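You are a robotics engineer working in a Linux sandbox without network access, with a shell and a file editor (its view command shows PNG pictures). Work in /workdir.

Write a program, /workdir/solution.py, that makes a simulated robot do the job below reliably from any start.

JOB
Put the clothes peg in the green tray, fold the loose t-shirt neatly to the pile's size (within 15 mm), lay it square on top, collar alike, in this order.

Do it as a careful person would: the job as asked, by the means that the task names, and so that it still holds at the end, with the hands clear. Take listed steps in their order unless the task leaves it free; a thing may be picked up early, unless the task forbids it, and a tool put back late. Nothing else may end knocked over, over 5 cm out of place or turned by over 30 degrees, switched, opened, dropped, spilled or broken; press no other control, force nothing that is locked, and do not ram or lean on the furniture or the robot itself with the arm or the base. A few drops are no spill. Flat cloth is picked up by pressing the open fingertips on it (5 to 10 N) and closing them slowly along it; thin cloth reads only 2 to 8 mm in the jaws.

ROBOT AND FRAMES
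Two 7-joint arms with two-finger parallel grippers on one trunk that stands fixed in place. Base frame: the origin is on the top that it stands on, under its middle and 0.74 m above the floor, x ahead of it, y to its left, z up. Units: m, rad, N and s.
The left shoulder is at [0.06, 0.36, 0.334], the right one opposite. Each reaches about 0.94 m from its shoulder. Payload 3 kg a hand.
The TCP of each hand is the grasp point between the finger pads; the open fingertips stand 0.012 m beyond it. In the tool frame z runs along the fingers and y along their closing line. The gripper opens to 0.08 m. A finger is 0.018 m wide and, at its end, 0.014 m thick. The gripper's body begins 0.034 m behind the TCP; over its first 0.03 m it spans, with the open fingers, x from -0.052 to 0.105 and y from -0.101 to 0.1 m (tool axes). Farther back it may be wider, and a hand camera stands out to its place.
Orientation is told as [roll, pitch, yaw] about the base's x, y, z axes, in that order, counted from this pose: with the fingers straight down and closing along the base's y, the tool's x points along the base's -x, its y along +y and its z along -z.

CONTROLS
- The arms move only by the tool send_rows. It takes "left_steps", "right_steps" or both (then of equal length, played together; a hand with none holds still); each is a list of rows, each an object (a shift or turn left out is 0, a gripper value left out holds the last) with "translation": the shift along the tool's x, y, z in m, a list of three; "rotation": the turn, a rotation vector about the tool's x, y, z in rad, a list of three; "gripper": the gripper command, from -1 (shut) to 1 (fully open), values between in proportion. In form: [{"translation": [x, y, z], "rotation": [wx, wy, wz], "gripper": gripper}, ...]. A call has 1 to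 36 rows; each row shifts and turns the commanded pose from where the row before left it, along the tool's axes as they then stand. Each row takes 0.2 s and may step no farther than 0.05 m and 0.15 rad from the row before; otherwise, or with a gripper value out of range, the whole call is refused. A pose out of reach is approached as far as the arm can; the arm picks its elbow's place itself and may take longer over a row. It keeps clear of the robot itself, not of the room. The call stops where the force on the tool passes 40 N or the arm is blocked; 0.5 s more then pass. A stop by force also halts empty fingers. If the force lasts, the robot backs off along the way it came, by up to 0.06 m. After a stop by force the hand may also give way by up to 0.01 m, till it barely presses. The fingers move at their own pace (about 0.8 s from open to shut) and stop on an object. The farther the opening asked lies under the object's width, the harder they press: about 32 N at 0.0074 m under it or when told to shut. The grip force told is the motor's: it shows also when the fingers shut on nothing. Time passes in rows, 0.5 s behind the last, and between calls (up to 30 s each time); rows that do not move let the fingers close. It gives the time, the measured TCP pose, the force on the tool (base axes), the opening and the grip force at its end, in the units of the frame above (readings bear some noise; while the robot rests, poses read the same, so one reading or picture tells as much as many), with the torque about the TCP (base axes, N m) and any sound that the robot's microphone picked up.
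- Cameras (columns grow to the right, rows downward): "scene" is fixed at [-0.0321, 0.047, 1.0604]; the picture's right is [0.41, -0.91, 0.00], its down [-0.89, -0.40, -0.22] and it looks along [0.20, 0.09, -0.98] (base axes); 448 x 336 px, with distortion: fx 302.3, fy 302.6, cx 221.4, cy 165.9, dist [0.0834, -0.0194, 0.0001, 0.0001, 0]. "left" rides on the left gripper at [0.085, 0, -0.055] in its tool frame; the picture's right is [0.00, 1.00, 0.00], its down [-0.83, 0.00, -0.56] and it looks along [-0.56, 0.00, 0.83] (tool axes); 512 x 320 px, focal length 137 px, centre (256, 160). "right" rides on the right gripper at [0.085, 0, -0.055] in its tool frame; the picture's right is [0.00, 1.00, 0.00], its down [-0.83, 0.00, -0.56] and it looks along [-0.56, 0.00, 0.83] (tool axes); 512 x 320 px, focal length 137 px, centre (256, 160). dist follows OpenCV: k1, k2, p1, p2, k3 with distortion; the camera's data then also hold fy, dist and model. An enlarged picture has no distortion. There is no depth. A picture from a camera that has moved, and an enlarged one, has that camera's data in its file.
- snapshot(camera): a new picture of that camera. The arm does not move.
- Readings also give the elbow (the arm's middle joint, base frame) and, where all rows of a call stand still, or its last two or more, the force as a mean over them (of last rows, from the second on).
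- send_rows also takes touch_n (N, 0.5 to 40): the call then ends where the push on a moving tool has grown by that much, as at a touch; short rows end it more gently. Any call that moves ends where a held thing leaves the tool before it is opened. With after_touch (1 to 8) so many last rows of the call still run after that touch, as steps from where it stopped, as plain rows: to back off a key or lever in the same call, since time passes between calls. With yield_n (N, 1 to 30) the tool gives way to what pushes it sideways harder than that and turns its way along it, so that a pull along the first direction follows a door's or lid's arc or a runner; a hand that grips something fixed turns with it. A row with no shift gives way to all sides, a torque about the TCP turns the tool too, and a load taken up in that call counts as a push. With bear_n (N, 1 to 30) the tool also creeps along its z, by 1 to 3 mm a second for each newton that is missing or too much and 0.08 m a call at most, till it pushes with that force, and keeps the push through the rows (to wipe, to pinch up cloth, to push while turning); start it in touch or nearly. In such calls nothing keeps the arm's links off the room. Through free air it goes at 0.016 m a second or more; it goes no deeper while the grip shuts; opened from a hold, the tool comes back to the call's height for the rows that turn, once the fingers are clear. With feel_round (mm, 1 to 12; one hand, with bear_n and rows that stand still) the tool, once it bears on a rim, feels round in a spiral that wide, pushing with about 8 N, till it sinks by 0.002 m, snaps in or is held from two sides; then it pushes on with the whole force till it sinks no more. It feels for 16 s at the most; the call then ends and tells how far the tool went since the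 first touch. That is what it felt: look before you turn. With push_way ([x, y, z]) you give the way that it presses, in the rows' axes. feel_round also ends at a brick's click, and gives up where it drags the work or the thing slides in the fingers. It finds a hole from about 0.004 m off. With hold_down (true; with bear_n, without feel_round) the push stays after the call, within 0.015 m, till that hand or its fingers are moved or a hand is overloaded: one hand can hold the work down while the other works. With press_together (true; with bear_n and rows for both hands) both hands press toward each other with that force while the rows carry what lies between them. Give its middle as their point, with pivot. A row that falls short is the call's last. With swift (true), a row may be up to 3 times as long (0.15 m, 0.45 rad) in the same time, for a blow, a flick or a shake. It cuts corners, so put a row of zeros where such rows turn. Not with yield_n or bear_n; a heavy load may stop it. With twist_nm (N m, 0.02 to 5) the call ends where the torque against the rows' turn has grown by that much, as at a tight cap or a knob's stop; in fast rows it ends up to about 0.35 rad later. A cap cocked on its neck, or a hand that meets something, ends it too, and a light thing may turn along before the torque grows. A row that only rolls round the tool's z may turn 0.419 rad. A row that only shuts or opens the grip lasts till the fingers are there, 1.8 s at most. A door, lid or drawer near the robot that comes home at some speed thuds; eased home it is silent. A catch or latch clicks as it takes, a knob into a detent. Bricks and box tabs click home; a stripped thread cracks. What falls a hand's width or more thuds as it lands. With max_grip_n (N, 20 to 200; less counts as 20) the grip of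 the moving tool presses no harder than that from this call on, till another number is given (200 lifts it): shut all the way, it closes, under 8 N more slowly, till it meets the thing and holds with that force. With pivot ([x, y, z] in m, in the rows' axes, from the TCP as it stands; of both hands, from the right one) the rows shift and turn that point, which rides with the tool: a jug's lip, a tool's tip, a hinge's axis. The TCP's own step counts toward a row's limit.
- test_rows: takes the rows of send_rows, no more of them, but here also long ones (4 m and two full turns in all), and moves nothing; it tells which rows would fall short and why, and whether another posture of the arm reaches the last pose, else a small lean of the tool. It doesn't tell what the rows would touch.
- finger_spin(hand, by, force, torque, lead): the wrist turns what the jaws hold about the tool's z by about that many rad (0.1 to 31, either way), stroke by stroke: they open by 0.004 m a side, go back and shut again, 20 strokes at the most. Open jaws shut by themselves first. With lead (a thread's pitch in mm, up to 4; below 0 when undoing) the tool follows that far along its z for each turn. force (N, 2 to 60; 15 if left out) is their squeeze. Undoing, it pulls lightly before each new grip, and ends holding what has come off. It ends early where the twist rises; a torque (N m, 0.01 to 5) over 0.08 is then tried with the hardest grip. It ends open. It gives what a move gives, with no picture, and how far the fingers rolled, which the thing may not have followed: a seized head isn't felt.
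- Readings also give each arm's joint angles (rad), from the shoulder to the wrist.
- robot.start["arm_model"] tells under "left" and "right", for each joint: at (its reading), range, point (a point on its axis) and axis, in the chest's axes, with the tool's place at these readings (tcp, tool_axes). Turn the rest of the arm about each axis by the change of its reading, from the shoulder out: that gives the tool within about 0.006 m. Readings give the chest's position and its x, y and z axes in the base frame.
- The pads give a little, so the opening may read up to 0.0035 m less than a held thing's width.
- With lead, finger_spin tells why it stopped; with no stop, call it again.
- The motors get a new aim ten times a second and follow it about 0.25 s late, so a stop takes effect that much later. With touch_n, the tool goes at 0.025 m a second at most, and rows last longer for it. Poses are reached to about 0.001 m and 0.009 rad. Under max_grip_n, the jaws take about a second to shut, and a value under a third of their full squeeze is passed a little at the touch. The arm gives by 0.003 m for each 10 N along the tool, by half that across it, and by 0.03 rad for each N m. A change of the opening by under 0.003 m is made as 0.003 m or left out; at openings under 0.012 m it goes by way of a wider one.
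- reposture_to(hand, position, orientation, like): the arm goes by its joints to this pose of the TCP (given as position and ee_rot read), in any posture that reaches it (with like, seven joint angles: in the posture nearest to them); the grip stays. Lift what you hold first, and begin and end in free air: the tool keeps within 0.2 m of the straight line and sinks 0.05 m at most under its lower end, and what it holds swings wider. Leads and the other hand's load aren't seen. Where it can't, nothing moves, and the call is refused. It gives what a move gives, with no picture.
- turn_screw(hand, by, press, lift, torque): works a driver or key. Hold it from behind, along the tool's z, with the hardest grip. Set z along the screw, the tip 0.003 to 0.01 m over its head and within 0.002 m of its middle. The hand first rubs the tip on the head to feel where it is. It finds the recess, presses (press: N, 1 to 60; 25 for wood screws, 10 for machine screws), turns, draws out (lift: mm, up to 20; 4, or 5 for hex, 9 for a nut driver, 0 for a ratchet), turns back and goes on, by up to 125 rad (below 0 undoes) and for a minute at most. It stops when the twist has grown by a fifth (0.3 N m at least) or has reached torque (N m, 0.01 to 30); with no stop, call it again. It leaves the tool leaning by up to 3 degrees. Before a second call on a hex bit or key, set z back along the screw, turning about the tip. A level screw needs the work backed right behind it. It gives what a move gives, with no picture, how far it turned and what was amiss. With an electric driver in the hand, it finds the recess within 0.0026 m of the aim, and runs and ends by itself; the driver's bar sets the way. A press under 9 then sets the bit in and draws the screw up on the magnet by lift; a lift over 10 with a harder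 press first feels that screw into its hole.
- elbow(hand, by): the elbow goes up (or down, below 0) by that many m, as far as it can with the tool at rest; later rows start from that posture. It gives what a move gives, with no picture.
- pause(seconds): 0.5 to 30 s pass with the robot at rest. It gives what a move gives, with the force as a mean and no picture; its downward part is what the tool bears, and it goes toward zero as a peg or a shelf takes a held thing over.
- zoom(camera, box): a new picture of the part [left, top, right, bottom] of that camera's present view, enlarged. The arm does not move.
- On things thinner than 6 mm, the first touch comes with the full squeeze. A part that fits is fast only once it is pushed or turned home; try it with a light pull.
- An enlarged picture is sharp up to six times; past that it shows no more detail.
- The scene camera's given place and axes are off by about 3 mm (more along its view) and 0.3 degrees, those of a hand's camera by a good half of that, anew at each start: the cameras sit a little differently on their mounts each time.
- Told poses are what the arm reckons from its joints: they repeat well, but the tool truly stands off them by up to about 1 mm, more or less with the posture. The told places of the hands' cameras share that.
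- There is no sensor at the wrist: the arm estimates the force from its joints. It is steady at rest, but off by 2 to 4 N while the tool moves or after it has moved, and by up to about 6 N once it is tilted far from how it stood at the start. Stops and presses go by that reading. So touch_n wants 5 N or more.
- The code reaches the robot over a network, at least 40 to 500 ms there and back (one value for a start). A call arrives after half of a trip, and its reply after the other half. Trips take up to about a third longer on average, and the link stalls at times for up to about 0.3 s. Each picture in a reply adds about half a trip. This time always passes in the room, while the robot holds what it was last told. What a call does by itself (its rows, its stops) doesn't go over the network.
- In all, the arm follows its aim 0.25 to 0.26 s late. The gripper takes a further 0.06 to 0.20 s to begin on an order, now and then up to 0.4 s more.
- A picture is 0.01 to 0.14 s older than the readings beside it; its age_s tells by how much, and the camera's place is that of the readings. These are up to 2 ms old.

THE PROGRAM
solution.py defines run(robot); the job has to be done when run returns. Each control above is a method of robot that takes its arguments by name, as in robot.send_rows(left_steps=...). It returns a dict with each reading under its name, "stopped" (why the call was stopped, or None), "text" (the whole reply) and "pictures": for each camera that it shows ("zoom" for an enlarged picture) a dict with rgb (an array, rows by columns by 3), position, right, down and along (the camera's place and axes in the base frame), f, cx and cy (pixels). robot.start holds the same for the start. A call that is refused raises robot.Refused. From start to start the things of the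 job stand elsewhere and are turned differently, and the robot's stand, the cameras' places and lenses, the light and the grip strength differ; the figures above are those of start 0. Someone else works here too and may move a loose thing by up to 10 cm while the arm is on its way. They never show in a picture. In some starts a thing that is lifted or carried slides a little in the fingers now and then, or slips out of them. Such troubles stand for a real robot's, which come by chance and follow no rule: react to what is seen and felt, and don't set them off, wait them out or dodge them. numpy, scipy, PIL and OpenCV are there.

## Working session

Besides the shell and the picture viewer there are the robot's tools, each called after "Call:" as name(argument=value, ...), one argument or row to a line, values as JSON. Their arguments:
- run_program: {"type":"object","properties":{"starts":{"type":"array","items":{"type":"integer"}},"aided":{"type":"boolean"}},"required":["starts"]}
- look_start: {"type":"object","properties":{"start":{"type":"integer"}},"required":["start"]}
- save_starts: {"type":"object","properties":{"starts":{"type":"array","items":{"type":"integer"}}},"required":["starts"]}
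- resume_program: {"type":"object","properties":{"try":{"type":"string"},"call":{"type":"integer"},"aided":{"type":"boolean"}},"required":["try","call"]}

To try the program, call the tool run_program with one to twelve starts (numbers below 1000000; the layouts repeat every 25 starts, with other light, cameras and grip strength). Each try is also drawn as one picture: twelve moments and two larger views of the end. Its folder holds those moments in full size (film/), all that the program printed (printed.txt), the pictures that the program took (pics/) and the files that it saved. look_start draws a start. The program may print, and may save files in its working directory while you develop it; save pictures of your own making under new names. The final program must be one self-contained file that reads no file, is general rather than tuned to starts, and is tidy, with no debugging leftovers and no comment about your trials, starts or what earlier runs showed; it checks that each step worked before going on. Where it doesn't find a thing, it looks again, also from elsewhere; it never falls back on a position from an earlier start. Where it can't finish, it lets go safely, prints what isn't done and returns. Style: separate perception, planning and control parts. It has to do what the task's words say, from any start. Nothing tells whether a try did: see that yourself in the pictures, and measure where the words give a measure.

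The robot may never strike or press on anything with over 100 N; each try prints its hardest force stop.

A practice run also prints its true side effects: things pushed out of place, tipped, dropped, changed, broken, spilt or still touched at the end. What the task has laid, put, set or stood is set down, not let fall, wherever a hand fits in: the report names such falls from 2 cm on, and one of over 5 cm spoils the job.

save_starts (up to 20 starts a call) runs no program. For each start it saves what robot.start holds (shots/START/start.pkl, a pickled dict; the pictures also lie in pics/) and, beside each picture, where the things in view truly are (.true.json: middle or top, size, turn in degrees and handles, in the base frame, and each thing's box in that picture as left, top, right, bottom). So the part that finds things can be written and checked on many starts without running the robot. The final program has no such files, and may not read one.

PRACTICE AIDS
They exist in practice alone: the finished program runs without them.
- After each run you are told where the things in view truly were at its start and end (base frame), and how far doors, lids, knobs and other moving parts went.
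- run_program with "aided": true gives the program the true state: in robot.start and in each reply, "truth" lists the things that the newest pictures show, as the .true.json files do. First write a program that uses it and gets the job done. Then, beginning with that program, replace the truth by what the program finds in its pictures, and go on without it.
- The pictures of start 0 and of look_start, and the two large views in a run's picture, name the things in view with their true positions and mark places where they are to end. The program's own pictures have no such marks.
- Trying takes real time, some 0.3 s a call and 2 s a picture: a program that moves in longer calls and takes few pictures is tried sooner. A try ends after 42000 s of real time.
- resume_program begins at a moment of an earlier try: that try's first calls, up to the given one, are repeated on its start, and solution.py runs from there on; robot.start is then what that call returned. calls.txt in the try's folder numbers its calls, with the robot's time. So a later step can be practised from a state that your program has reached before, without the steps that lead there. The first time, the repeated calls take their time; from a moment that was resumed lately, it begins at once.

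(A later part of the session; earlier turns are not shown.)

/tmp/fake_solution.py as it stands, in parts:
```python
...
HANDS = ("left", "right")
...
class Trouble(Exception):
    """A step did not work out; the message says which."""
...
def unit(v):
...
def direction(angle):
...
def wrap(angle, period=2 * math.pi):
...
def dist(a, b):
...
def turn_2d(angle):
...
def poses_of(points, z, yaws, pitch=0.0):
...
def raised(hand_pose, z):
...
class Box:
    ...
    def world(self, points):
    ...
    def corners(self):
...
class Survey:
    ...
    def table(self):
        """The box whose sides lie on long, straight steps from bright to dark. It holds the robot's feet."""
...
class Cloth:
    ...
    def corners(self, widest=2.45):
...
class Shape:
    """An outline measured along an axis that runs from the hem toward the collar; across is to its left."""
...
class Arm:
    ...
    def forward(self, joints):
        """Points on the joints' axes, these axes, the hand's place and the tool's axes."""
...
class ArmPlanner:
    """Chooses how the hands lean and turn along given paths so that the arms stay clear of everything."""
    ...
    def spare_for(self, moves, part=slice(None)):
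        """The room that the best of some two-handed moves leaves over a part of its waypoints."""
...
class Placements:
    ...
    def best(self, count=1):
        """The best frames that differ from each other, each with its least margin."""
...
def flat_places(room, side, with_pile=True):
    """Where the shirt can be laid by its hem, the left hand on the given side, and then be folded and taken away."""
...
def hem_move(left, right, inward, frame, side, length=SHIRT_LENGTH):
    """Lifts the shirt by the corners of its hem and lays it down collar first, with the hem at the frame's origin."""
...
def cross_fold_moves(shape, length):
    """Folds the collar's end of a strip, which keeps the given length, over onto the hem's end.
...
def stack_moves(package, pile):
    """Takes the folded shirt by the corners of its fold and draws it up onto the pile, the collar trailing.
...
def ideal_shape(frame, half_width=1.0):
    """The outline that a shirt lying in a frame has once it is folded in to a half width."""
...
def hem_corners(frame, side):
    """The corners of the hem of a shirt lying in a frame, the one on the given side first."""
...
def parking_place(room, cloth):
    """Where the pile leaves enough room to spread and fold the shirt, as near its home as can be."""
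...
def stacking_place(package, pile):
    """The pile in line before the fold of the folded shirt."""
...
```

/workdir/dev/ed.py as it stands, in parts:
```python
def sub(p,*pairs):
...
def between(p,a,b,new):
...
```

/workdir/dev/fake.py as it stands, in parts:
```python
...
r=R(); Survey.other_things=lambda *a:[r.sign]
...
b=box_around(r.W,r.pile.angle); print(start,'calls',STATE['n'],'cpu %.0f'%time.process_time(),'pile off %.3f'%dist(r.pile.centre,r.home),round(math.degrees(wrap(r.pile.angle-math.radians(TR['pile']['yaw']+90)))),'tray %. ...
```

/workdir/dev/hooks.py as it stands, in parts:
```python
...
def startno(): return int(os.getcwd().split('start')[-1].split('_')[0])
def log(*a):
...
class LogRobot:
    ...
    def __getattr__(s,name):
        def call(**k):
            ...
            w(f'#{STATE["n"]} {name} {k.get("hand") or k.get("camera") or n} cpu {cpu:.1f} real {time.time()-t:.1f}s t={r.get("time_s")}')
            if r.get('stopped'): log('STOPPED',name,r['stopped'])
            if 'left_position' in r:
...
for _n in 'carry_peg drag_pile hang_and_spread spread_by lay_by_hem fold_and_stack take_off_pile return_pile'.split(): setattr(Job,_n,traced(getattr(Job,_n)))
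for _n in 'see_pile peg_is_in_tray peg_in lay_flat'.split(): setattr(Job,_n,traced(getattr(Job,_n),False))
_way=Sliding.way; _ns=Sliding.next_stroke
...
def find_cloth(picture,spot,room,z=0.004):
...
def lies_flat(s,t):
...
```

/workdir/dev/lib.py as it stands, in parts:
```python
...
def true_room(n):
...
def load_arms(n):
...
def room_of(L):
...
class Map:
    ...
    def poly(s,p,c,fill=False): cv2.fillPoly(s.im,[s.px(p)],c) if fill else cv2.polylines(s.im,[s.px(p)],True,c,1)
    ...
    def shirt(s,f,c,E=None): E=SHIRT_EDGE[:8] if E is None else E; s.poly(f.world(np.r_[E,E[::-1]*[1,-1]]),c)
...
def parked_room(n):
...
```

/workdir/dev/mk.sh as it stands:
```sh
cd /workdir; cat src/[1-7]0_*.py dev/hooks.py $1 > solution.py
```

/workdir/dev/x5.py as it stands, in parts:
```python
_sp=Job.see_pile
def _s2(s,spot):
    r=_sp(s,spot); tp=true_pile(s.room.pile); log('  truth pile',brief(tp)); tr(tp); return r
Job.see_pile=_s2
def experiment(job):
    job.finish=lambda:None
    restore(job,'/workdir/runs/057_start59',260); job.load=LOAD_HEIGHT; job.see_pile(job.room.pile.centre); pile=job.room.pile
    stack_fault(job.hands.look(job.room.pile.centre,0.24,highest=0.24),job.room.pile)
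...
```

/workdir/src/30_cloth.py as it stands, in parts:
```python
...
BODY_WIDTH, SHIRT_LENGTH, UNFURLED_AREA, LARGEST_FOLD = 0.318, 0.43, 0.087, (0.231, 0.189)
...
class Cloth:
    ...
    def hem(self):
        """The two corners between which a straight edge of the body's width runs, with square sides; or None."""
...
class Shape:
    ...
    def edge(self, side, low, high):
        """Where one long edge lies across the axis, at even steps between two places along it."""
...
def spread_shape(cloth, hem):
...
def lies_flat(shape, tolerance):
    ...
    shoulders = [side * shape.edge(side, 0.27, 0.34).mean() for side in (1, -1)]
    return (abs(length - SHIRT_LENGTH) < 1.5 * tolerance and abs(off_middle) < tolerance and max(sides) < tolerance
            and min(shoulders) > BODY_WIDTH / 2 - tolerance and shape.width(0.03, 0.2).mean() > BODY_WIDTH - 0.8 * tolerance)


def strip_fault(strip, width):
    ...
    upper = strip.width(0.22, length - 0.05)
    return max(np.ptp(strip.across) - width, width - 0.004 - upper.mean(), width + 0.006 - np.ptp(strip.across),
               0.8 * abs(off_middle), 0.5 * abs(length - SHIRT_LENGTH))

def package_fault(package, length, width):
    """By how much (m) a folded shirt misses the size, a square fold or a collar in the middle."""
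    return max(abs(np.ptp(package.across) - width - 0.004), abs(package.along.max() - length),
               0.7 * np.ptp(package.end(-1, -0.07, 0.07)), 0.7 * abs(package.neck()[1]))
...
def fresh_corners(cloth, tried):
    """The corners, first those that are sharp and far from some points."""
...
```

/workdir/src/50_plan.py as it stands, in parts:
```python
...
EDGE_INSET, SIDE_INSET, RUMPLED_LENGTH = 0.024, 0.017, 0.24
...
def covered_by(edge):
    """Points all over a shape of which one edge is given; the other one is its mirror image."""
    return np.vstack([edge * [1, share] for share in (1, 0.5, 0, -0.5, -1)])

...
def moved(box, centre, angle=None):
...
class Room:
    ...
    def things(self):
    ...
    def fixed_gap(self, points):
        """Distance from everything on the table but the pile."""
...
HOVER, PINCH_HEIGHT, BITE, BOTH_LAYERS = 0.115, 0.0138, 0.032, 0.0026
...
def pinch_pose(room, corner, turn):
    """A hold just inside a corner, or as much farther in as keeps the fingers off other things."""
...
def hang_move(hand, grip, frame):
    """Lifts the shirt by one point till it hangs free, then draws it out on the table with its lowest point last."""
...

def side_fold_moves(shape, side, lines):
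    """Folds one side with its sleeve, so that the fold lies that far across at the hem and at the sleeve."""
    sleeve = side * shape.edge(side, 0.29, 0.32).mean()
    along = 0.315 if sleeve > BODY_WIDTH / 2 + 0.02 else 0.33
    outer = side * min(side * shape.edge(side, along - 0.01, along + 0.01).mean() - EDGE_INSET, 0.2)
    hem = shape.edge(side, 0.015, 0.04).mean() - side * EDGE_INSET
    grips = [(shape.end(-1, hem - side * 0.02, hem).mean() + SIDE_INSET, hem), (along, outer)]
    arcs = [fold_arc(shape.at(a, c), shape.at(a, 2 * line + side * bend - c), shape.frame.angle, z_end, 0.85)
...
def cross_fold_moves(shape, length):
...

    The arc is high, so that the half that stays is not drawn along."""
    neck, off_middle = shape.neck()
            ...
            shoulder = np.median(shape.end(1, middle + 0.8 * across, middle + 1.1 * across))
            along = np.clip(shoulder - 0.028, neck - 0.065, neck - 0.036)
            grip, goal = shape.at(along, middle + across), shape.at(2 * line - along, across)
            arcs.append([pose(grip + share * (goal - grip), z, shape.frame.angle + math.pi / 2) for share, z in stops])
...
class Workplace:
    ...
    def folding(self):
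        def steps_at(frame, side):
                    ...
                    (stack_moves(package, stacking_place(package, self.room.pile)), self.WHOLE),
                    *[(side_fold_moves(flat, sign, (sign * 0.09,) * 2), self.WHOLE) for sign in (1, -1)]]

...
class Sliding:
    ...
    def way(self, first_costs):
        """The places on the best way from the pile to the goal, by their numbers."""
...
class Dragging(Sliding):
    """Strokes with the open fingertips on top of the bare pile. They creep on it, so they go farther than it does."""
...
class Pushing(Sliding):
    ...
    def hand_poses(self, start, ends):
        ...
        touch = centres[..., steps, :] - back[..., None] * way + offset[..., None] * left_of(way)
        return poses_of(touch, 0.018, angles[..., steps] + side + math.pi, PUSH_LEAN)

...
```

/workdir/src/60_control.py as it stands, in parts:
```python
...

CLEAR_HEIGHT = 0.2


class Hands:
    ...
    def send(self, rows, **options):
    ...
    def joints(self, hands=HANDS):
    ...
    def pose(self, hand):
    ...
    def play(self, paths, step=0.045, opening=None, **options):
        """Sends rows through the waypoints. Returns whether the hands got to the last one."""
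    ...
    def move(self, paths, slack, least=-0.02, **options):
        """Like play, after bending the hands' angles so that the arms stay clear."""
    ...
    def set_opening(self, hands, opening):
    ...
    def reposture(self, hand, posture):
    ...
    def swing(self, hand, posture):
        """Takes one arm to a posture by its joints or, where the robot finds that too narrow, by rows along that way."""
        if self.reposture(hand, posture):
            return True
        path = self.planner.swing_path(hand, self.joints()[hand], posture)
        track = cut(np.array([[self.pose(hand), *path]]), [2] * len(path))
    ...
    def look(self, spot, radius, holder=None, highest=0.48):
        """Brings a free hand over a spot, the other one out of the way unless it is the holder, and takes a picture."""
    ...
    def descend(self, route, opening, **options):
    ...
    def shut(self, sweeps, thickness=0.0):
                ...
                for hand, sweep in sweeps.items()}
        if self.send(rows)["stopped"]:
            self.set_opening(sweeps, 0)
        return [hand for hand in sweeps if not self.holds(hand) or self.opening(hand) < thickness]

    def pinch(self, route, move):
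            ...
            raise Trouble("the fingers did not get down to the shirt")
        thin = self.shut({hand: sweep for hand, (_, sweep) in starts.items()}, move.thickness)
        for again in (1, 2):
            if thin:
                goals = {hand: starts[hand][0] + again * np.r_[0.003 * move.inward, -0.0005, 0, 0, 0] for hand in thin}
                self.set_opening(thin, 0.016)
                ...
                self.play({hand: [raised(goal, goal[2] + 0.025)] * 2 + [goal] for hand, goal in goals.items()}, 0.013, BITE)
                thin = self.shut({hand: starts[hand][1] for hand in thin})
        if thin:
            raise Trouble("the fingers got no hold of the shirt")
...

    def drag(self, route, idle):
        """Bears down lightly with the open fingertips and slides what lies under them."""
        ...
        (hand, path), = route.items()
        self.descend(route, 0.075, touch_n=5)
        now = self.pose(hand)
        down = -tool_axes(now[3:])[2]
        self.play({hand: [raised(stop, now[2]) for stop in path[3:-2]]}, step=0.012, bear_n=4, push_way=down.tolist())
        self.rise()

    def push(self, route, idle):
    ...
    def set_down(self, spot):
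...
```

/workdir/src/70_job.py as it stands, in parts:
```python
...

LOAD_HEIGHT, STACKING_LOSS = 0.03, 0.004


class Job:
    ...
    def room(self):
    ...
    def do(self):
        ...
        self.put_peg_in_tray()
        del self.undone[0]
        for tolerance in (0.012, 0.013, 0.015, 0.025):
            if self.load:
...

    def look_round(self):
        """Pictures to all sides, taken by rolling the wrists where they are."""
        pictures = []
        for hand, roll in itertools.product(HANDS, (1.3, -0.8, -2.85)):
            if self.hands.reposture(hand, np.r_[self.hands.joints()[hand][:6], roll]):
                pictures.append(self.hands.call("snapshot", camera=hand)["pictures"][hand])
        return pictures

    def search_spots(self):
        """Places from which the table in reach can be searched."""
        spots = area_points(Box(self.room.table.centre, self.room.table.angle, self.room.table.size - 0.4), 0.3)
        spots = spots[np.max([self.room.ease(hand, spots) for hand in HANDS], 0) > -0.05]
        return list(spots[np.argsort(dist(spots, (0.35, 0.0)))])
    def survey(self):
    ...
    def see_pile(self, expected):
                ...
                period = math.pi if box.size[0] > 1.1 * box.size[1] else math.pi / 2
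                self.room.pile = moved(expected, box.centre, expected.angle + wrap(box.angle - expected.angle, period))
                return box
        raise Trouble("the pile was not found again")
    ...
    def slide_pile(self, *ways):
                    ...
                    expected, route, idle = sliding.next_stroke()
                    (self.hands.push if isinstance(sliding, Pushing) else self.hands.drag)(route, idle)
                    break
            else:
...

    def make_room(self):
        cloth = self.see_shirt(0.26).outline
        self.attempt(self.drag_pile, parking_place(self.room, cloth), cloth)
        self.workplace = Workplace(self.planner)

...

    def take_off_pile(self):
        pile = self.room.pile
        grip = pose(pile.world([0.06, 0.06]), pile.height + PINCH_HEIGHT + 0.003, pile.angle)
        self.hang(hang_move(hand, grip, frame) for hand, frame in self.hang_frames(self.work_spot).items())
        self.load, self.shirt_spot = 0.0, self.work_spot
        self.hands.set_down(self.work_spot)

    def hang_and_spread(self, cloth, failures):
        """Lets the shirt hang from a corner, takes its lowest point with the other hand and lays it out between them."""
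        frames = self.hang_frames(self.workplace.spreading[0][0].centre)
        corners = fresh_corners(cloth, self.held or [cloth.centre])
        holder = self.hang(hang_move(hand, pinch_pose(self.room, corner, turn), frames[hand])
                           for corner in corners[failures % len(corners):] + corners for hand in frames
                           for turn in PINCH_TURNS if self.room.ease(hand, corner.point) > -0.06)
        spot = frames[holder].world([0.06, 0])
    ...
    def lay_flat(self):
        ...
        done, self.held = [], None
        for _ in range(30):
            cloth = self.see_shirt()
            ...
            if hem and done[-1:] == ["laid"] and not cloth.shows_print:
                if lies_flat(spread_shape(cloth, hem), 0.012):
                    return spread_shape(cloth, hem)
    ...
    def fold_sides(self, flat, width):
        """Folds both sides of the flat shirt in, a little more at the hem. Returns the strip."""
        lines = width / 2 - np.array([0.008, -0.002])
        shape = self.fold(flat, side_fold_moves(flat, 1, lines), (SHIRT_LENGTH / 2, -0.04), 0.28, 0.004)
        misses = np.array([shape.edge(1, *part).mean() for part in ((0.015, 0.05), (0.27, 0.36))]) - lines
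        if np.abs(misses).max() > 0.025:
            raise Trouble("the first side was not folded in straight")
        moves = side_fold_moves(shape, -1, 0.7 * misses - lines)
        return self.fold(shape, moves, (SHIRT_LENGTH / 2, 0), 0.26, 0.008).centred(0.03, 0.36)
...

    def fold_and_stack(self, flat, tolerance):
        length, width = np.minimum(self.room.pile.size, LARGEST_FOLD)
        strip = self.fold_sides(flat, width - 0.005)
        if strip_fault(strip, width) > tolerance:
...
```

```bash
cd /workdir/dev; cp -r ../src ../old/src_060; cat > e.py <<'E'
from ed import *
sub('src/60_control.py',
'''CLEAR_HEIGHT = 0.2
''','''CLEAR_HEIGHT, THIN_HOLD, FIRM_GRIP, DRAG_PRESS = 0.2, 0.0016, 12.0, 4
''',
'''        """Takes one arm to a posture by its joints or, where the robot finds that too narrow, by rows along that way."""
        if self.reposture(hand, posture):
            return True
''','''        """Takes one arm to a posture by its joints: at once, in two halves, or else by rows along that way."""
        halfway = (self.joints()[hand] + posture) / 2
        if self.reposture(hand, posture) or all(self.reposture(hand, stop) for stop in (halfway, posture)):
            return True
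''',
'''        if self.send(rows)["stopped"]:
            self.set_opening(sweeps, 0)
''','''        if self.send(rows)["stopped"] or any(self.reading[hand + "_grasp_force"] < FIRM_GRIP for hand in sweeps):
            self.set_opening(sweeps, 0)
''',
'''starts.items()}, move.thickness)
        for again in (1, 2):
''','''starts.items()}, max(move.thickness, THIN_HOLD))
        for again, thickness in ((1, THIN_HOLD), (2, 0.0)):
''',
'np.r_[0.003 * move.inward','np.r_[0.004 * move.inward',
'for hand in thin})\n        if thin:','for hand in thin}, thickness)\n        if thin:',
'''        self.descend(route, 0.075, touch_n=5)
''','''        if self.play({hand: [path[1], raised(path[2], path[2, 2] + 0.012 + load)]}, step=0.03, opening=0.075):
            self.play({hand: [path[2]]}, step=0.002, touch_n=5)
''',
'def drag(self, route, idle):','def drag(self, route, idle, load):',
'''        self.play({hand: [raised(stop, now[2]) for stop in path[3:-2]]}, step=0.012, bear_n=4, push_way=down.tolist())
''','''        stops = [raised(stop, now[2]) for stop in path[3:-2]]
        self.play({hand: [now] * 3 + stops}, step=0.012, bear_n=DRAG_PRESS, push_way=down.tolist())
''')
sub('src/50_plan.py',
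'return poses_of(touch, 0.018,','return poses_of(touch, 0.0205,',
'''def side_fold_moves(shape, side, lines):
    """Folds one side with its sleeve, so that the fold lies that far across at the hem and at the sleeve."""
    sleeve = side * shape.edge(side, 0.29, 0.32).mean()
    along = 0.315 if sleeve > BODY_WIDTH / 2 + 0.02 else 0.33
    outer = side * min(side * shape.edge(side, along - 0.01, along + 0.01).mean() - EDGE_INSET, 0.2)
''','''def sleeve_grip(room, shape, side):
    """Where a sleeve is taken: near its edge, or as much farther in as keeps the fingers off other things."""
    along = 0.315 if side * shape.edge(side, 0.29, 0.32).mean() > BODY_WIDTH / 2 + 0.02 else 0.33
    outer = min(side * shape.edge(side, along - 0.01, along + 0.01).mean() - EDGE_INSET, 0.2)
    grips = np.linspace((along, outer), (along - 0.03, outer - 0.01), 7) * [1, side]
    return grips[np.argmax(np.minimum(room.fixed_gap(shape.frame.world(grips + [0, side * 0.04])), 0.016))]


def side_fold_moves(room, shape, side, lines):
    """Folds one side with its sleeve, so that the fold lies that far across at the hem and at the sleeve."""
''',
'SIDE_INSET, hem), (along, outer)]','SIDE_INSET, hem), sleeve_grip(room, shape, side)]',
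'side_fold_moves(flat, sign,','side_fold_moves(self.room, flat, sign,',
'''    The arc is high, so that the half that stays is not drawn along."""''',
'''    The fingers take in the slanting edges of the flaps. The arc is high, so that the half that stays is not drawn along."""''',
'''            along = np.clip(shoulder - 0.028, neck - 0.065, neck - 0.036)
''','''            inset = abs(shape.edge(np.sign(across), neck - 0.08, neck - 0.05).mean() - middle) - half
            along = np.clip(shoulder - max(0.028, 1.15 * inset + 0.012), neck - 0.07, neck - 0.036)
''')
sub('src/30_cloth.py',
'abs(length - SHIRT_LENGTH) < 1.5 * tolerance','abs(length - SHIRT_LENGTH) < 0.6 * tolerance',
'''    return max(np.ptp(strip.across) - width, width - 0.004 - upper.mean(), width + 0.006 - np.ptp(strip.across),''',
'''    return max(np.ptp(strip.across) - width, width - 0.008 - upper.mean(), width - np.ptp(strip.across),''',
'abs(np.ptp(package.across) - width - 0.004), abs(package.along.max() - length),','abs(np.ptp(package.across) - width - 0.002), 0.7 * abs(package.along.max() - length),')
between('src/70_job.py','        for tolerance in (0.012','                del self.undone[0]\n                return',
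'''        for tolerance in (0.012, 0.012, 0.013, 0.015, 0.025):
            if self.attempt(self.fold_and_stack, tolerance):
''')
between('src/70_job.py','    def look_round(self):','    def search_spots','''    def look_round(self):
        """Pictures to all sides, taken by rolling the wrists; an elbow that stands back is first brought forward."""
        pictures = []
        for hand in HANDS:
            if self.hands.joints()[hand][1] < -0.5:
                self.hands.play({hand: [self.hands.pose(hand) + [0.07, 0, 0, 0, 0, 0]]}, step=0.015)
            for roll in (1.3, -0.8, -2.85):
                if self.hands.reposture(hand, np.r_[self.hands.joints()[hand][:6], roll]):
                    pictures.append(self.hands.call("snapshot", camera=hand)["pictures"][hand])
        return pictures

''')
between('src/70_job.py','    def take_off_pile(self):','    def hang_and_spread','''    def take_off_pile(self):
        """Lifts the shirt off the pile, by a part that lies beside it if there is one, and puts it on the table."""
        pile, frames = self.room.pile, self.hang_frames(self.work_spot)
        beside = find_cloth(self.hands.look(pile.centre, 0.36), pile.centre, self.room)
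        if beside and beside.size > 0.012:
            grips = [pinch_pose(self.room, corner, 0.0) for corner in fresh_corners(beside, [pile.centre])]
        else:
            grips = [pose(pile.world([0.06, across]), pile.height + PINCH_HEIGHT + 0.005, pile.angle) for across in (0.06, -0.06)]
        self.hang(hang_move(hand, grip, frames[hand]) for grip in grips for hand in frames)
        self.load, self.shirt_spot = 0.0, self.work_spot
        self.hands.set_down(self.work_spot)
        return True

''')
sub('src/70_job.py',
'''                self.room.pile = moved(expected, box.centre, expected.angle + wrap(box.angle - expected.angle, period))
''','''                likely = expected.angle + 0.4 * wrap(self.room.pile.angle - expected.angle)
                self.room.pile = moved(expected, box.centre, likely + wrap(box.angle - likely, period))
''',
'''                    (self.hands.push if isinstance(sliding, Pushing) else self.hands.drag)(route, idle)
''','''                    if isinstance(sliding, Pushing):
                        self.hands.push(route, idle)
                    else:
                        self.hands.drag(route, idle, self.load)
''',
'''    def make_room(self):
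''','''    def make_room(self):
        if self.load and not any(self.attempt(self.take_off_pile) for _ in range(3)):
            raise Trouble("the t-shirt could not be taken off the pile again")
''',
'for _ in range(30):','for _ in range(16):',
'lies_flat(spread_shape(cloth, hem), 0.012)','lies_flat(spread_shape(cloth, hem), 0.012 + 0.002 * done.count("uneven"))',
'''    def fold_and_stack(self, flat, tolerance):
''','''    def fold_and_stack(self, tolerance):
        self.make_room()
''','self.fold_sides(flat, width - 0.005)','self.fold_sides(self.lay_flat(), width - 0.005)',
'''        """Folds both sides of the flat shirt in, a little more at the hem. Returns the strip."""
        lines = width / 2 - np.array([0.008, -0.002])
        shape = self.fold(flat, side_fold_moves(flat, 1, lines), (SHIRT_LENGTH / 2, -0.04), 0.28, 0.004)
        misses = np.array([shape.edge(1, *part).mean() for part in ((0.015, 0.05), (0.27, 0.36))]) - lines
''','''        """Folds both sides of the flat shirt in; the second makes up for the first. Returns the strip."""
        first, second = width / 2 - SIDE_SPRING_BACK
        shape = self.fold(flat, side_fold_moves(self.room, flat, 1, first), (SHIRT_LENGTH / 2, -0.04), 0.28, 0.004)
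        misses = np.array([shape.edge(1, *part).mean() for part in ((0.015, 0.05), (0.27, 0.36))]) - first
''','side_fold_moves(shape, -1, 0.7 * misses - lines)','side_fold_moves(self.room, shape, -1, np.where(misses > 0, 0.6, 0.4) * misses - second)',
'''LOAD_HEIGHT, STACKING_LOSS = 0.03, 0.004
''','''LOAD_HEIGHT, STACKING_LOSS = 0.03, 0.004
SIDE_SPRING_BACK = np.array([(0.008, -0.002), (0.007, 0.003)])  # of each side fold, at the hem and at the sleeve
''')
sub('dev/hooks.py',"if r.get('stopped'): log(","if r.get('stopped') and 'as was asked' not in r['stopped']: log(",
"for _n in 'see_pile peg","_sp=Job.see_pile\ndef see_pile(s,e):\n    r=_sp(s,e); b=STATE.get('both')\n    if b: log('shear',((np.array(b[1]['centre'][:2])-b[0]['centre'][:2])@turn_2d(s.room.pile.angle)*1000).round(),round(wrap(b[1]['yaw']-b[0]['yaw'],90)),'miss',round(dist(r.centre,e.centre)*1000),round(math.degrees(wrap(s.room.pile.angle-e.angle))))\n    return r\nJob.see_pile=see_pile\nfor _n in 'see_pile peg")
E
python3 e.py; cat > x6.py <<'E'
CAP=14
def experiment(job):
    global DRAG_PRESS
    job.survey(); cloth=job.see_shirt(0.26).outline; job.check_pile(); home=job.room.pile_home
    k=startno()+2*os.getcwd().endswith(('_2','_3'))-os.getcwd().endswith('_3'); order=[(4,8,13)[(k+i)%3] for i in range(3)]
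    spot=home.centre+0.07*unit(job.shirt_spot-home.centre)
    for DRAG_PRESS in order:
        log('PRESS',DRAG_PRESS)
        job.slide_pile(Dragging(job.planner,moved(home,spot,home.angle+1.5*np.sign(home.centre[1])),(0.03,0.25),cloth)); job.slide_pile(Dragging(job.planner,home,(0.03,0.25),cloth))
    job.work_spot=None
E
cd ..; sh dev/mk.sh dev/x6.py; python3 -c "import solution"; cd dev; L="0 4" T=200 sh all.sh
```

```text
4 calls 238 cpu 34 pile off 0.012 7 tray 0.021 shirt [ 0.004 -0.001] [0.235 0.183] peg True 

0 calls 257 cpu 84 pile off 0.011 2 tray 0.005 shirt [0.004 0.   ] [0.236 0.184] peg True 
```

Call:
run_program(
  starts=[110,109,107,105,102,111],
  aided=true,
)

```text
start 110: the program ran to its end; ended at 444 s after 224 calls; force stops 0; side effects: none; picture: runs/061_start110/film.png
truly, at the start (base frame, m): clothes peg middle [0.134, 0.109, 0.007], turned -106.0 degrees; green tray top [0.366, 0.447, 0.004], turned 153.0 degrees; orange t-shirt middle [0.401, 0.164, 0.022], its own corners (two of the hem, then the upper outer ends) [[0.454, 0.179, 0.003], [0.396, 0.159, 0.002], [0.378, 0.23, 0.001], [0.426, 0.043, 0.002]], the middle of its top edge [0.35, 0.136, 0.002], 22% lying open; green tray middle [0.366, 0.447, 0.014], turned 63.0 degrees; price sign middle [0.362, 0.727, 0.067], turned 45.0 degrees; folded orange t-shirt middle [0.655, 0.346, 0.031], turned 35.0 degrees; folded orange t-shirt middle [0.659, 0.362, 0.01], turned 32.0 degrees
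truly, at the end (base frame, m): clothes peg middle [0.134, 0.109, 0.007], turned -106.0 degrees; green tray top [0.366, 0.447, 0.004], turned 153.0 degrees; orange t-shirt middle [0.401, 0.164, 0.022], its own corners (two of the hem, then the upper outer ends) [[0.454, 0.179, 0.003], [0.396, 0.159, 0.002], [0.378, 0.23, 0.001], [0.426, 0.043, 0.002]], the middle of its top edge [0.35, 0.136, 0.002], 22% lying open; folded orange t-shirt middle [0.65, 0.349, 0.031], turned 46.0 degrees; folded orange t-shirt middle [0.65, 0.363, 0.01], turned 43.0 degrees

start 109: the program ran to its end; ended at 283 s after 177 calls; force stops 4, the hardest at 40 N; side effects: none; picture: runs/061_start109/film.png
truly, at the start (base frame, m): clothes peg middle [0.12, -0.003, 0.007], turned -87.0 degrees; green tray top [0.407, 0.563, 0.004], turned 157.0 degrees; orange t-shirt middle [0.361, 0.198, 0.022], its own corners (two of the hem, then the upper outer ends) [[0.414, 0.215, 0.003], [0.356, 0.192, 0.002], [0.335, 0.263, 0.001], [0.391, 0.078, 0.001]], the middle of its top edge [0.311, 0.168, 0.002], 22% lying open; green tray middle [0.407, 0.563, 0.014], turned 67.0 degrees; price sign middle [0.362, 0.727, 0.067], turned 45.0 degrees; folded orange t-shirt middle [0.6, 0.351, 0.031], turned 57.0 degrees; folded orange t-shirt middle [0.59, 0.36, 0.01], turned 54.0 degrees
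truly, at the end (base frame, m): clothes peg middle [0.12, -0.003, 0.007], turned -87.0 degrees; green tray top [0.407, 0.563, 0.004], turned 157.0 degrees; orange t-shirt middle [0.361, 0.198, 0.022], its own corners (two of the hem, then the upper outer ends) [[0.414, 0.215, 0.003], [0.356, 0.192, 0.002], [0.335, 0.263, 0.001], [0.391, 0.078, 0.001]], the middle of its top edge [0.311, 0.168, 0.002], 22% lying open; folded orange t-shirt middle [0.603, 0.348, 0.031], turned 70.0 degrees; folded orange t-shirt middle [0.597, 0.36, 0.01], turned 66.0 degrees

start 107: the program ran to its end; ended at 333 s after 176 calls; force stops 1, the hardest at 40 N; side effects: none; picture: runs/061_start107/film.png
truly, at the start (base frame, m): clothes peg middle [0.126, 0.016, 0.007], turned 80.0 degrees; green tray top [0.338, 0.506, 0.004], turned 132.0 degrees; orange t-shirt middle [0.339, 0.224, 0.022], its own corners (two of the hem, then the upper outer ends) [[0.395, 0.221, 0.003], [0.333, 0.221, 0.002], [0.34, 0.294, 0.001], [0.323, 0.102, 0.002]], the middle of its top edge [0.282, 0.215, 0.002], 22% lying open; folded orange t-shirt middle [0.67, 0.357, 0.031], turned 39.0 degrees; green tray middle [0.338, 0.506, 0.014], turned 42.0 degrees; folded orange t-shirt middle [0.674, 0.374, 0.01], turned 37.0 degrees; price sign middle [0.362, 0.727, 0.067], turned 45.0 degrees
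truly, at the end (base frame, m): clothes peg middle [0.126, 0.016, 0.007], turned 80.0 degrees; green tray top [0.338, 0.506, 0.004], turned 132.0 degrees; orange t-shirt middle [0.339, 0.224, 0.022], its own corners (two of the hem, then the upper outer ends) [[0.395, 0.221, 0.003], [0.333, 0.221, 0.002], [0.34, 0.294, 0.001], [0.323, 0.102, 0.002]], the middle of its top edge [0.282, 0.215, 0.002], 22% lying open; folded orange t-shirt middle [0.67, 0.361, 0.031], turned 47.0 degrees; folded orange t-shirt middle [0.669, 0.373, 0.01], turned 44.0 degrees

start 105: the program ran to its end; ended at 270 s after 166 calls; force stops 1, the hardest at 40 N; side effects: none; picture: runs/061_start105/film.png
truly, at the start (base frame, m): clothes peg middle [0.226, -0.018, 0.007], turned -17.0 degrees; green tray top [0.161, 0.589, 0.004], turned -179.0 degrees; orange t-shirt middle [0.403, 0.226, 0.022], its own corners (two of the hem, then the upper outer ends) [[0.437, 0.27, 0.003], [0.402, 0.219, 0.002], [0.346, 0.267, 0.001], [0.494, 0.143, 0.002]], the middle of its top edge [0.378, 0.174, 0.002], 22% lying open; folded orange t-shirt middle [0.473, 0.506, 0.031], turned 91.0 degrees; folded orange t-shirt middle [0.462, 0.514, 0.01], turned 88.0 degrees; green tray middle [0.161, 0.589, 0.014], turned 91.0 degrees
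truly, at the end (base frame, m): clothes peg middle [0.226, -0.018, 0.007], turned -17.0 degrees; green tray top [0.161, 0.589, 0.004], turned -179.0 degrees; orange t-shirt middle [0.403, 0.226, 0.022], its own corners (two of the hem, then the upper outer ends) [[0.437, 0.27, 0.003], [0.402, 0.219, 0.002], [0.346, 0.267, 0.001], [0.494, 0.143, 0.002]], the middle of its top edge [0.378, 0.174, 0.002], 22% lying open; folded orange t-shirt middle [0.476, 0.506, 0.031], turned 91.0 degrees; folded orange t-shirt middle [0.465, 0.515, 0.01], turned 88.0 degrees

start 102: the program ran to its end; ended at 270 s after 180 calls; force stops 2, the hardest at 40 N; side effects: none; picture: runs/061_start102/film.png
truly, at the start (base frame, m): clothes peg middle [0.127, 0.128, 0.007], turned 110.0 degrees; green tray top [0.515, 0.532, 0.004], turned 102.0 degrees; orange t-shirt middle [0.304, 0.225, 0.022], its own corners (two of the hem, then the upper outer ends) [[0.357, 0.241, 0.003], [0.3, 0.219, 0.002], [0.28, 0.29, 0.001], [0.333, 0.105, 0.001]], the middle of its top edge [0.254, 0.196, 0.002], 22% lying open; folded orange t-shirt middle [0.592, 0.246, 0.031], turned 46.0 degrees; folded orange t-shirt middle [0.589, 0.258, 0.01], turned 44.0 degrees; green tray middle [0.515, 0.532, 0.014], turned 12.0 degrees; price sign middle [0.362, 0.727, 0.067], turned 45.0 degrees
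truly, at the end (base frame, m): clothes peg middle [0.127, 0.128, 0.007], turned 110.0 degrees; green tray top [0.515, 0.532, 0.004], turned 102.0 degrees; orange t-shirt middle [0.304, 0.225, 0.022], its own corners (two of the hem, then the upper outer ends) [[0.358, 0.241, 0.003], [0.3, 0.219, 0.002], [0.28, 0.29, 0.001], [0.333, 0.105, 0.001]], the middle of its top edge [0.254, 0.196, 0.002], 22% lying open; folded orange t-shirt middle [0.589, 0.246, 0.031], turned 40.0 degrees; folded orange t-shirt middle [0.593, 0.263, 0.01], turned 37.0 degrees

start 111: the program ran to its end; ended at 60 s after 33 calls; force stops 0; side effects: none; picture: runs/061_start111/film.png
truly, at the start (base frame, m): clothes peg middle [0.094, -0.028, 0.007], turned -164.0 degrees; green tray top [0.405, 0.494, 0.004], turned 115.0 degrees; orange t-shirt middle [0.356, 0.217, 0.022], its own corners (two of the hem, then the upper outer ends) [[0.411, 0.22, 0.003], [0.35, 0.213, 0.002], [0.348, 0.286, 0.001], [0.355, 0.094, 0.002]], the middle of its top edge [0.3, 0.201, 0.002], 22% lying open; folded orange t-shirt middle [0.581, 0.274, 0.031], turned 41.0 degrees; green tray middle [0.405, 0.494, 0.014], turned 25.0 degrees; folded orange t-shirt middle [0.583, 0.289, 0.01], turned 39.0 degrees; price sign middle [0.362, 0.727, 0.067], turned 45.0 degrees
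truly, at the end (base frame, m): clothes peg middle [0.094, -0.028, 0.007], turned -164.0 degrees; green tray top [0.405, 0.494, 0.004], turned 115.0 degrees; orange t-shirt middle [0.356, 0.217, 0.022], its own corners (two of the hem, then the upper outer ends) [[0.411, 0.22, 0.003], [0.35, 0.213, 0.002], [0.348, 0.286, 0.001], [0.355, 0.094, 0.002]], the middle of its top edge [0.3, 0.201, 0.002], 22% lying open; folded orange t-shirt middle [0.581, 0.274, 0.031], turned 41.0 degrees; folded orange t-shirt middle [0.583, 0.289, 0.01], turned 39.0 degrees
```

```bash
cd /workdir/runs; for d in 061_*; do echo "== $d"; grep 'PRESS\|shear\|STOP\|Error\|GAVE' $d/log.txt | sed 's/^\[[^]]*\] //; s/shear //; s/\.//g; s/  */ /g; s/miss /m/; s/PRESS/\nP/; s/STOPPED.*limit/STOP/; s/(the read.*//' | tr '\n' ';' | sed 's/;;/\n/g'; echo; done; grep -c leant 061_*/calllog.txt
```

```text
== 061_start102
[-10 7] 2 m0 0
P 4;[-13 5] 3 m5 -20;[-6 9] 4 m8 -8;[-4 5] 5 m7 -14;[-7 6] 4 m13 0;[-6 9] 4 m16 9;[-13 5] 3 m6 17;[-12 5] 3 m2 4
P 8;[-7 9] 4 m1 0;[-9 10] 4 m4 2;[-7 11] 3 m4 -1;[-14 7] 3 m2 3
P 13;[-6 8] 3 m2 9;[-8 7] 4 m9 -5;[-8 10] 4 m2 -1;STOP at 40 N ;[-8 10] 4 m90 31;[-8 11] 4 m18 -6;STOP at 40 N ;[-8 11] 4 m43 29;[-10 14] 3 m2 -6;
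== 061_start105
[-11 8] 3 m1 0
P 4;[-13 7] 3 m12 -33;[-11 6] 3 m5 -17;[-7 11] 4 m2 -24;[-9 9] 4 m4 -1;[-5 7] 4 m24 25;[-7 9] 4 m8 10;[-10 9] 3 m4 23;[-14 2] 2 m1 12
P 8;[-6 8] 3 m1 -1;[-11 15] 3 m2 2;[-7 7] 3 m9 1;[-11 8] 2 m1 0
P 13;[-8 10] 3 m5 -6;[-7 5] 3 m22 -14;[-10 11] 3 m5 -3;STOP at 40 N ;[-7 9] 3 m14 4;[-11 9] 3 m4 0;
== 061_start107
[-10 14] 2 m1 0
P 13;[-11 8] 4 m9 -17;STOP at 40 N ;[-11 8] 4 m9 -17;[-7 11] 4 m0 -5;[-10 16] 4 m3 3;[-6 11] 3 m4 -4;[-11 12] 3 m4 -4
P 4;[-13 2] 3 m21 -24;[-5 10] 4 m8 -7;[-4 7] 4 m19 -25;[-5 7] 5 m6 -11;[-4 10] 4 m12 16;[-8 11] 3 m21 26;[-12 5] 4 m5 12
P 8;[-7 12] 4 m6 -14;[-5 5] 4 m9 -9;[-7 8] 4 m1 -8;[-5 10] 3 m3 -1;[-9 8] 3 m4 8;
== 061_start109
[-13 2] 3 m0 0
P 8;[-6 8] 3 m4 -7;[-10 13] 4 m6 -1;[-5 6] 4 m3 -3;[-13 5] 4 m4 -5
P 13;STOP at 40 N ;[-12 4] 4 m1 -42;[-7 7] 3 m1 -1;STOP at 40 N ;[-7 7] 3 m54 -44;STOP at 40 N ;[-7 7] 3 m54 -44;STOP at 40 N ;[-7 7] 3 m54 -44;[-12 5] 4 m0 3;[-6 8] 3 m10 -10;[-12 7] 3 m4 -7
P 4;[-8 10] 4 m2 -20;[-6 8] 5 m1 -3;[-9 11] 6 m3 -12;[-9 11] 6 m1 -1;[-6 6] 5 m14 8;[-10 9] 4 m4 13;
== 061_start110
[-11 13] 3 m1 1
P 13;[-13 2] 3 m8 -23;[-7 8] 4 m4 -2;[-10 12] 4 m5 3;[-8 11] 3 m6 -3;[-9 10] 3 m5 -3
P 4;[-12 3] 4 m8 -18;[-11 7] 4 m16 -26;[-6 12] 5 m8 -17;[-5 10] 5 m25 -28;[-5 9] 5 m24 -26;[-5 7] 5 m14 -19;[-4 7] 6 m11 -16;[-4 6] 5 m5 -9;[-4 9] 5 m24 17;[-5 11] 4 m2 22;[-8 10] 5 m16 30;[-11 5] 3 m6 17;[-11 7] 3 m5 15;[-11 8] 4 m4 14
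P 8;[-11 4] 4 m9 -20;[-5 9] 4 m4 -5;[-7 10] 4 m2 -1;[-5 11] 4 m5 0;[-10 10] 3 m5 12;
== 061_start111
[-10 11] 2 m0 0
P 4
P 8
P 13;
061_start102/calllog.txt:0
061_start105/calllog.txt:0
061_start107/calllog.txt:0
061_start109/calllog.txt:0
061_start110/calllog.txt:0
061_start111/calllog.txt:0
```

```bash
cd /workdir/dev; sed -i 's/0.2, 0.0016, 12.0, 4$/0.2, 0.0016, 12.0, 8.0/' ../src/60_control.py; L="24 23 21 15" T=280 sh all.sh; ls -d /tmp/fake* /tmp/*start24* 2>/dev/null | head -5; sed -n 1,12p fake.py | cut -c1-160
```

```text
23 calls 245 cpu 117 pile off 0.012 12 tray 0.012 shirt [ 0.002 -0.   ] [0.235 0.184] peg True 

21 calls 256 cpu 43 pile off 0.009 -5 tray 0.021 shirt [0.003 0.001] [0.236 0.185] peg True 

15 calls 236 cpu 36 pile off 0.018 13 tray 0.007 shirt [0.003 0.   ] [0.235 0.184] peg True 


/tmp/fake
/tmp/fake_solution.py
import os,sys,pickle,glob,traceback
sys.path.insert(0,'/workdir/dev')
start=int(sys.argv[1]); flip=len(sys.argv)>2
os.makedirs(f'/tmp/fake/999_start{start}',exist_ok=True); os.chdir(f'/tmp/fake/999_start{start}')
exec(open('/tmp/fake_solution.py').read())
from util import loadpic
from truthroom import truth_room
S=pickle.load(open(f'/workdir/shots/{start%25}/start.pkl','rb')); TR=truth_room(start)
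arms={h:Arm(h,S['arm_model'][h],np.array([0,0,0.334])) for h in HANDS}
d=glob.glob(f'/workdir/runs/0[23][90]_start{200+start%25}')
real={f.split('/')[-1][:-4]:loadpic(f) for f in sorted(glob.glob(d[0]+'/pics/00*.png'))} if d else {}
queue=[real[k] for k in real if not k.startswith('000')][:6]
```

```bash
cd /workdir/dev; sed 's/,\[0. 0.\]//g; s/  */ /g' /tmp/fake/999_start24/log.txt | grep -v 'cloth Cl\|shut\|see_pile\|way ' | cut -c1-170 | sed -n 8,24p; grep 'route' /tmp/fake/999_start24/calllog.txt | awk '{print $2,$3}' | sed 's/:.*//' | sort | uniq -c | sort -rn | head -8; cat > t4.py <<'E'
from lib import *
T=[]
for n in (24,23):
    room=parked_room(n); m=Map(room,str(n)); m.poly(room.pile.corners(),(0,0,255))
    for side,col in ((1,(255,0,0)),(-1,(200,0,200))):
        for f,mg in flat_places(room,side).best(2): m.shirt(f,col); print(n,side,f.centre,round(math.degrees(f.angle)),round(mg,3))
    T.append(m.im)
cv2.imwrite('/tmp/t.png',np.hstack(T))
E
python3 t4.py
```

```text
[54 0m] < parking_place Box([ 0.255 -0.466],43,[0.231 0.192])
[54 0m] > drag_pile Box([ 0.255 -0.466],43,[0.231 0.192]) 
[54 0m] choose [0.016] 1 {'right': ([0.286, -0.435], [0.253, -0.469])}
[63 0m] < drag_pile True
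[67 0m] > hang_and_spread Cloth([ 0.166 -0.133],area 0.031,print False,whole True) 0
[67 0m] < rehearsed ((Box([0.42 0.08],240),-1))
[67 0m] choose [0.009] 1 {'left': ([0.06, -0.109], [0.369, 0.181])}
[77 0m] choose [0.01] 1 {'left': ([0.37, 0.182], [0.047, -0.12]), 'right': ([0.299, -0.051], [0.433, -0.343])}
[87 0m] < hang_and_spread hung
[96 0m] > spread_by (Corner([ 0.036 -0.099],1.7),Corner([0.492 0.027],1.8))
[96 0m] choose [0.01] 1 {'left': ([0.05, -0.097], [0.045, -0.119]), 'right': ([0.48, 0.02], [0.435, -0.344])}
[107 0m] < spread_by spread
[113 0m] > lay_by_hem ([0.551 0.001],[0.281 0.153]) False
[113 1m] < rehearsed ((Box([0.378 0.138],260),-1))
[113 2m] choose [0.003, 0.009] 2 {'left': ([0.284, 0.124], [0.24, 0.177]), 'right': ([0.524, -0.012], [0.52, 0.128])}
[124 2m] < lay_by_hem laid
[130 2m] flat? True Shape(Box([0.377 0.147],260)) neck [0.431 0. ] sides [0.157 0.157 0.227 0.157 0.157 0.225]
     14 spare_for arms@2/8
     13 spare_for arms@1/8
     12 spare_for l.obase@9/9
     10 spare_for l.wall@4/5
      9 spare_for r.wall@7/8
      9 spare_for r.limit@1/8
      8 spare_for arms@8/9
      7 spare_for r.wall@4/5
24 1 [0.428 0.075] 260 -0.007
24 1 [0.44 0.1 ] 255 -0.011
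24 -1 [0.428 0.075] 260 -0.007
24 -1 [0.44 0.1 ] 255 -0.011
23 1 [0.265 0.175] 295 0.016
23 1 [0.303 0.188] 275 0.014
23 -1 [0.278 0.175] 290 0.015
23 -1 [0.303 0.188] 275 0.014
```

View /tmp/t.png

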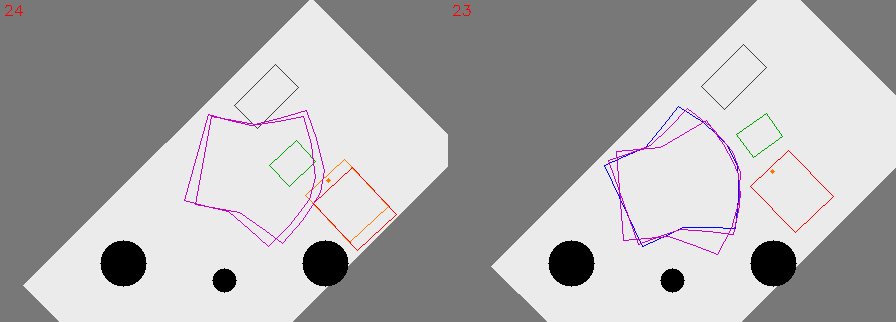

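```bash
cd /workdir/dev; export OMP_NUM_THREADS=1; python3 - <<'E'
from ed import *
sub('src/50_plan.py','for share in (1, 0.5, 0, -0.5, -1)])','for share in (1, 0.72, 0.36, 0, -0.36, -0.72, -1)])')
E
cat > t5.py <<'E'
from lib import *
import copy
o=[]
rooms=[(n,true_room(n)) for n in range(25)]+[(int(d[-3:]),room_of(pickle.load(open(d+'/looks.pkl','rb'))[0])) for d in sorted(glob.glob('/workdir/runs/060_*'))]
for n,room in rooms[int(sys.argv[1])::2]:
    r2=copy.copy(room); r2.tray=moved(room.tray,(9,9))
    m=[round(1000*max(f(r,s,False).least.max() for s in (1,-1))) for f in (flat_places,spread_places) for r in (room,r2)]; o.append(f'{n}:{m[0]}/{m[1]},{m[2]}/{m[3]}')
print(' '.join(o))
E
python3 t5.py 0 & python3 t5.py 1; wait
```

```text
0:3/6,22/43 2:6/6,43/47 4:31/31,68/86 6:3/6,26/43 8:3/6,26/47 10:3/6,26/47 12:6/6,41/43 14:6/6,35/47 16:6/6,41/47 18:6/6,42/47 20:6/6,41/43 22:6/6,39/47 24:-10/-4,5/34 101:31/31,53/72 103:0/3,6/43 105:36/36,43/50 107:3/3,41/43 109:3/3,41/60 111:5/5,41/43
1:31/31,53/82 3:2/6,9/43 5:33/33,40/45 7:6/6,41/47 9:6/6,41/47 11:6/6,41/47 13:6/6,41/47 15:26/31,56/86 17:6/6,41/47 19:6/6,39/47 21:31/31,68/86 23:16/19,37/57 100:0/3,22/43 102:3/3,43/43 104:31/31,67/82 106:2/5,26/43 108:0/3,26/43 110:5/6,26/45
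```

```bash
cd /workdir/dev; export OMP_NUM_THREADS=1; cat > t6.py <<'E'
from lib import *
n=24; room=true_room(n); print(room.tray.centre,room.others[0].centre); room.tray=moved(room.tray,(9,9)); room.pile=parking_place(room,np.empty((0,2)))
P=ArmPlanner(load_arms(n),room); m=Map(room,str(n)); m.poly(room.pile.corners(),(0,0,255))
side=int(sys.argv[1])
for f,mg in flat_places(room,side).best(5):
    m.shirt(f,(255,0,0)); flat,strip=ideal_shape(f),ideal_shape(f,0.09); package=Shape(strip.outline,f.world([0.19,0]),f.angle+math.pi); W=slice(None)
    steps=[(cross_fold_moves(strip,0.233)[2:],W),([hem_move(*hem_corners(f,side),direction(f.angle),f,side)],slice(-6,None)),(stack_moves(package,stacking_place(package,room.pile)),W),*[(side_fold_moves(room,flat,s,(s*0.09,)*2),W) for s in (1,-1)]]
    print(side,f.centre,round(math.degrees(f.angle)),round(mg,3),[round(P.spare_for(*s)*1000) for s in steps])
cv2.imwrite('/tmp/t.png',m.im)
E
python3 t6.py 1 & python3 t6.py -1; wait; python3 -c "
import pickle
print(pickle.load(open('/tmp/fake/999_start24/looks.pkl','rb'))[0]['others'])"
```

```text
[ 0.418 -0.244] [ 0.657 -0.15 ]
1 [0.428 0.113] 255 -0.006 [4, 5, -3, 20, 15]
1 [0.465 0.1  ] 250 -0.008 [2, -20, -14, 9, 18]
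1 [0.228 0.175] 290 -0.01 [-1, 11, 14, 2, -7]
1 [0.44  0.138] 250 -0.011 [0, 3, 3, 17, 18]
1 [0.403 0.175] 250 -0.012 [-6, 12, 0, 23, 14]
[ 0.418 -0.244] [ 0.657 -0.15 ]
-1 [0.428 0.113] 255 -0.006 [4, 2, -3, 20, 15]
-1 [0.465 0.125] 230 -0.007 [-5, 11, 4, 21, 15]
-1 [0.465 0.1  ] 250 -0.008 [2, -3, -9, 10, 20]
-1 [0.228 0.175] 290 -0.01 [-4, 2, 10, 2, -8]
-1 [0.44  0.138] 250 -0.011 [2, 4, -6, 19, 13]
[{'centre': array([ 0.657, -0.15 ]), 'angle': -0.7853981633974483, 'size': array([0.21 , 0.117]), 'height': 0.134}]
```

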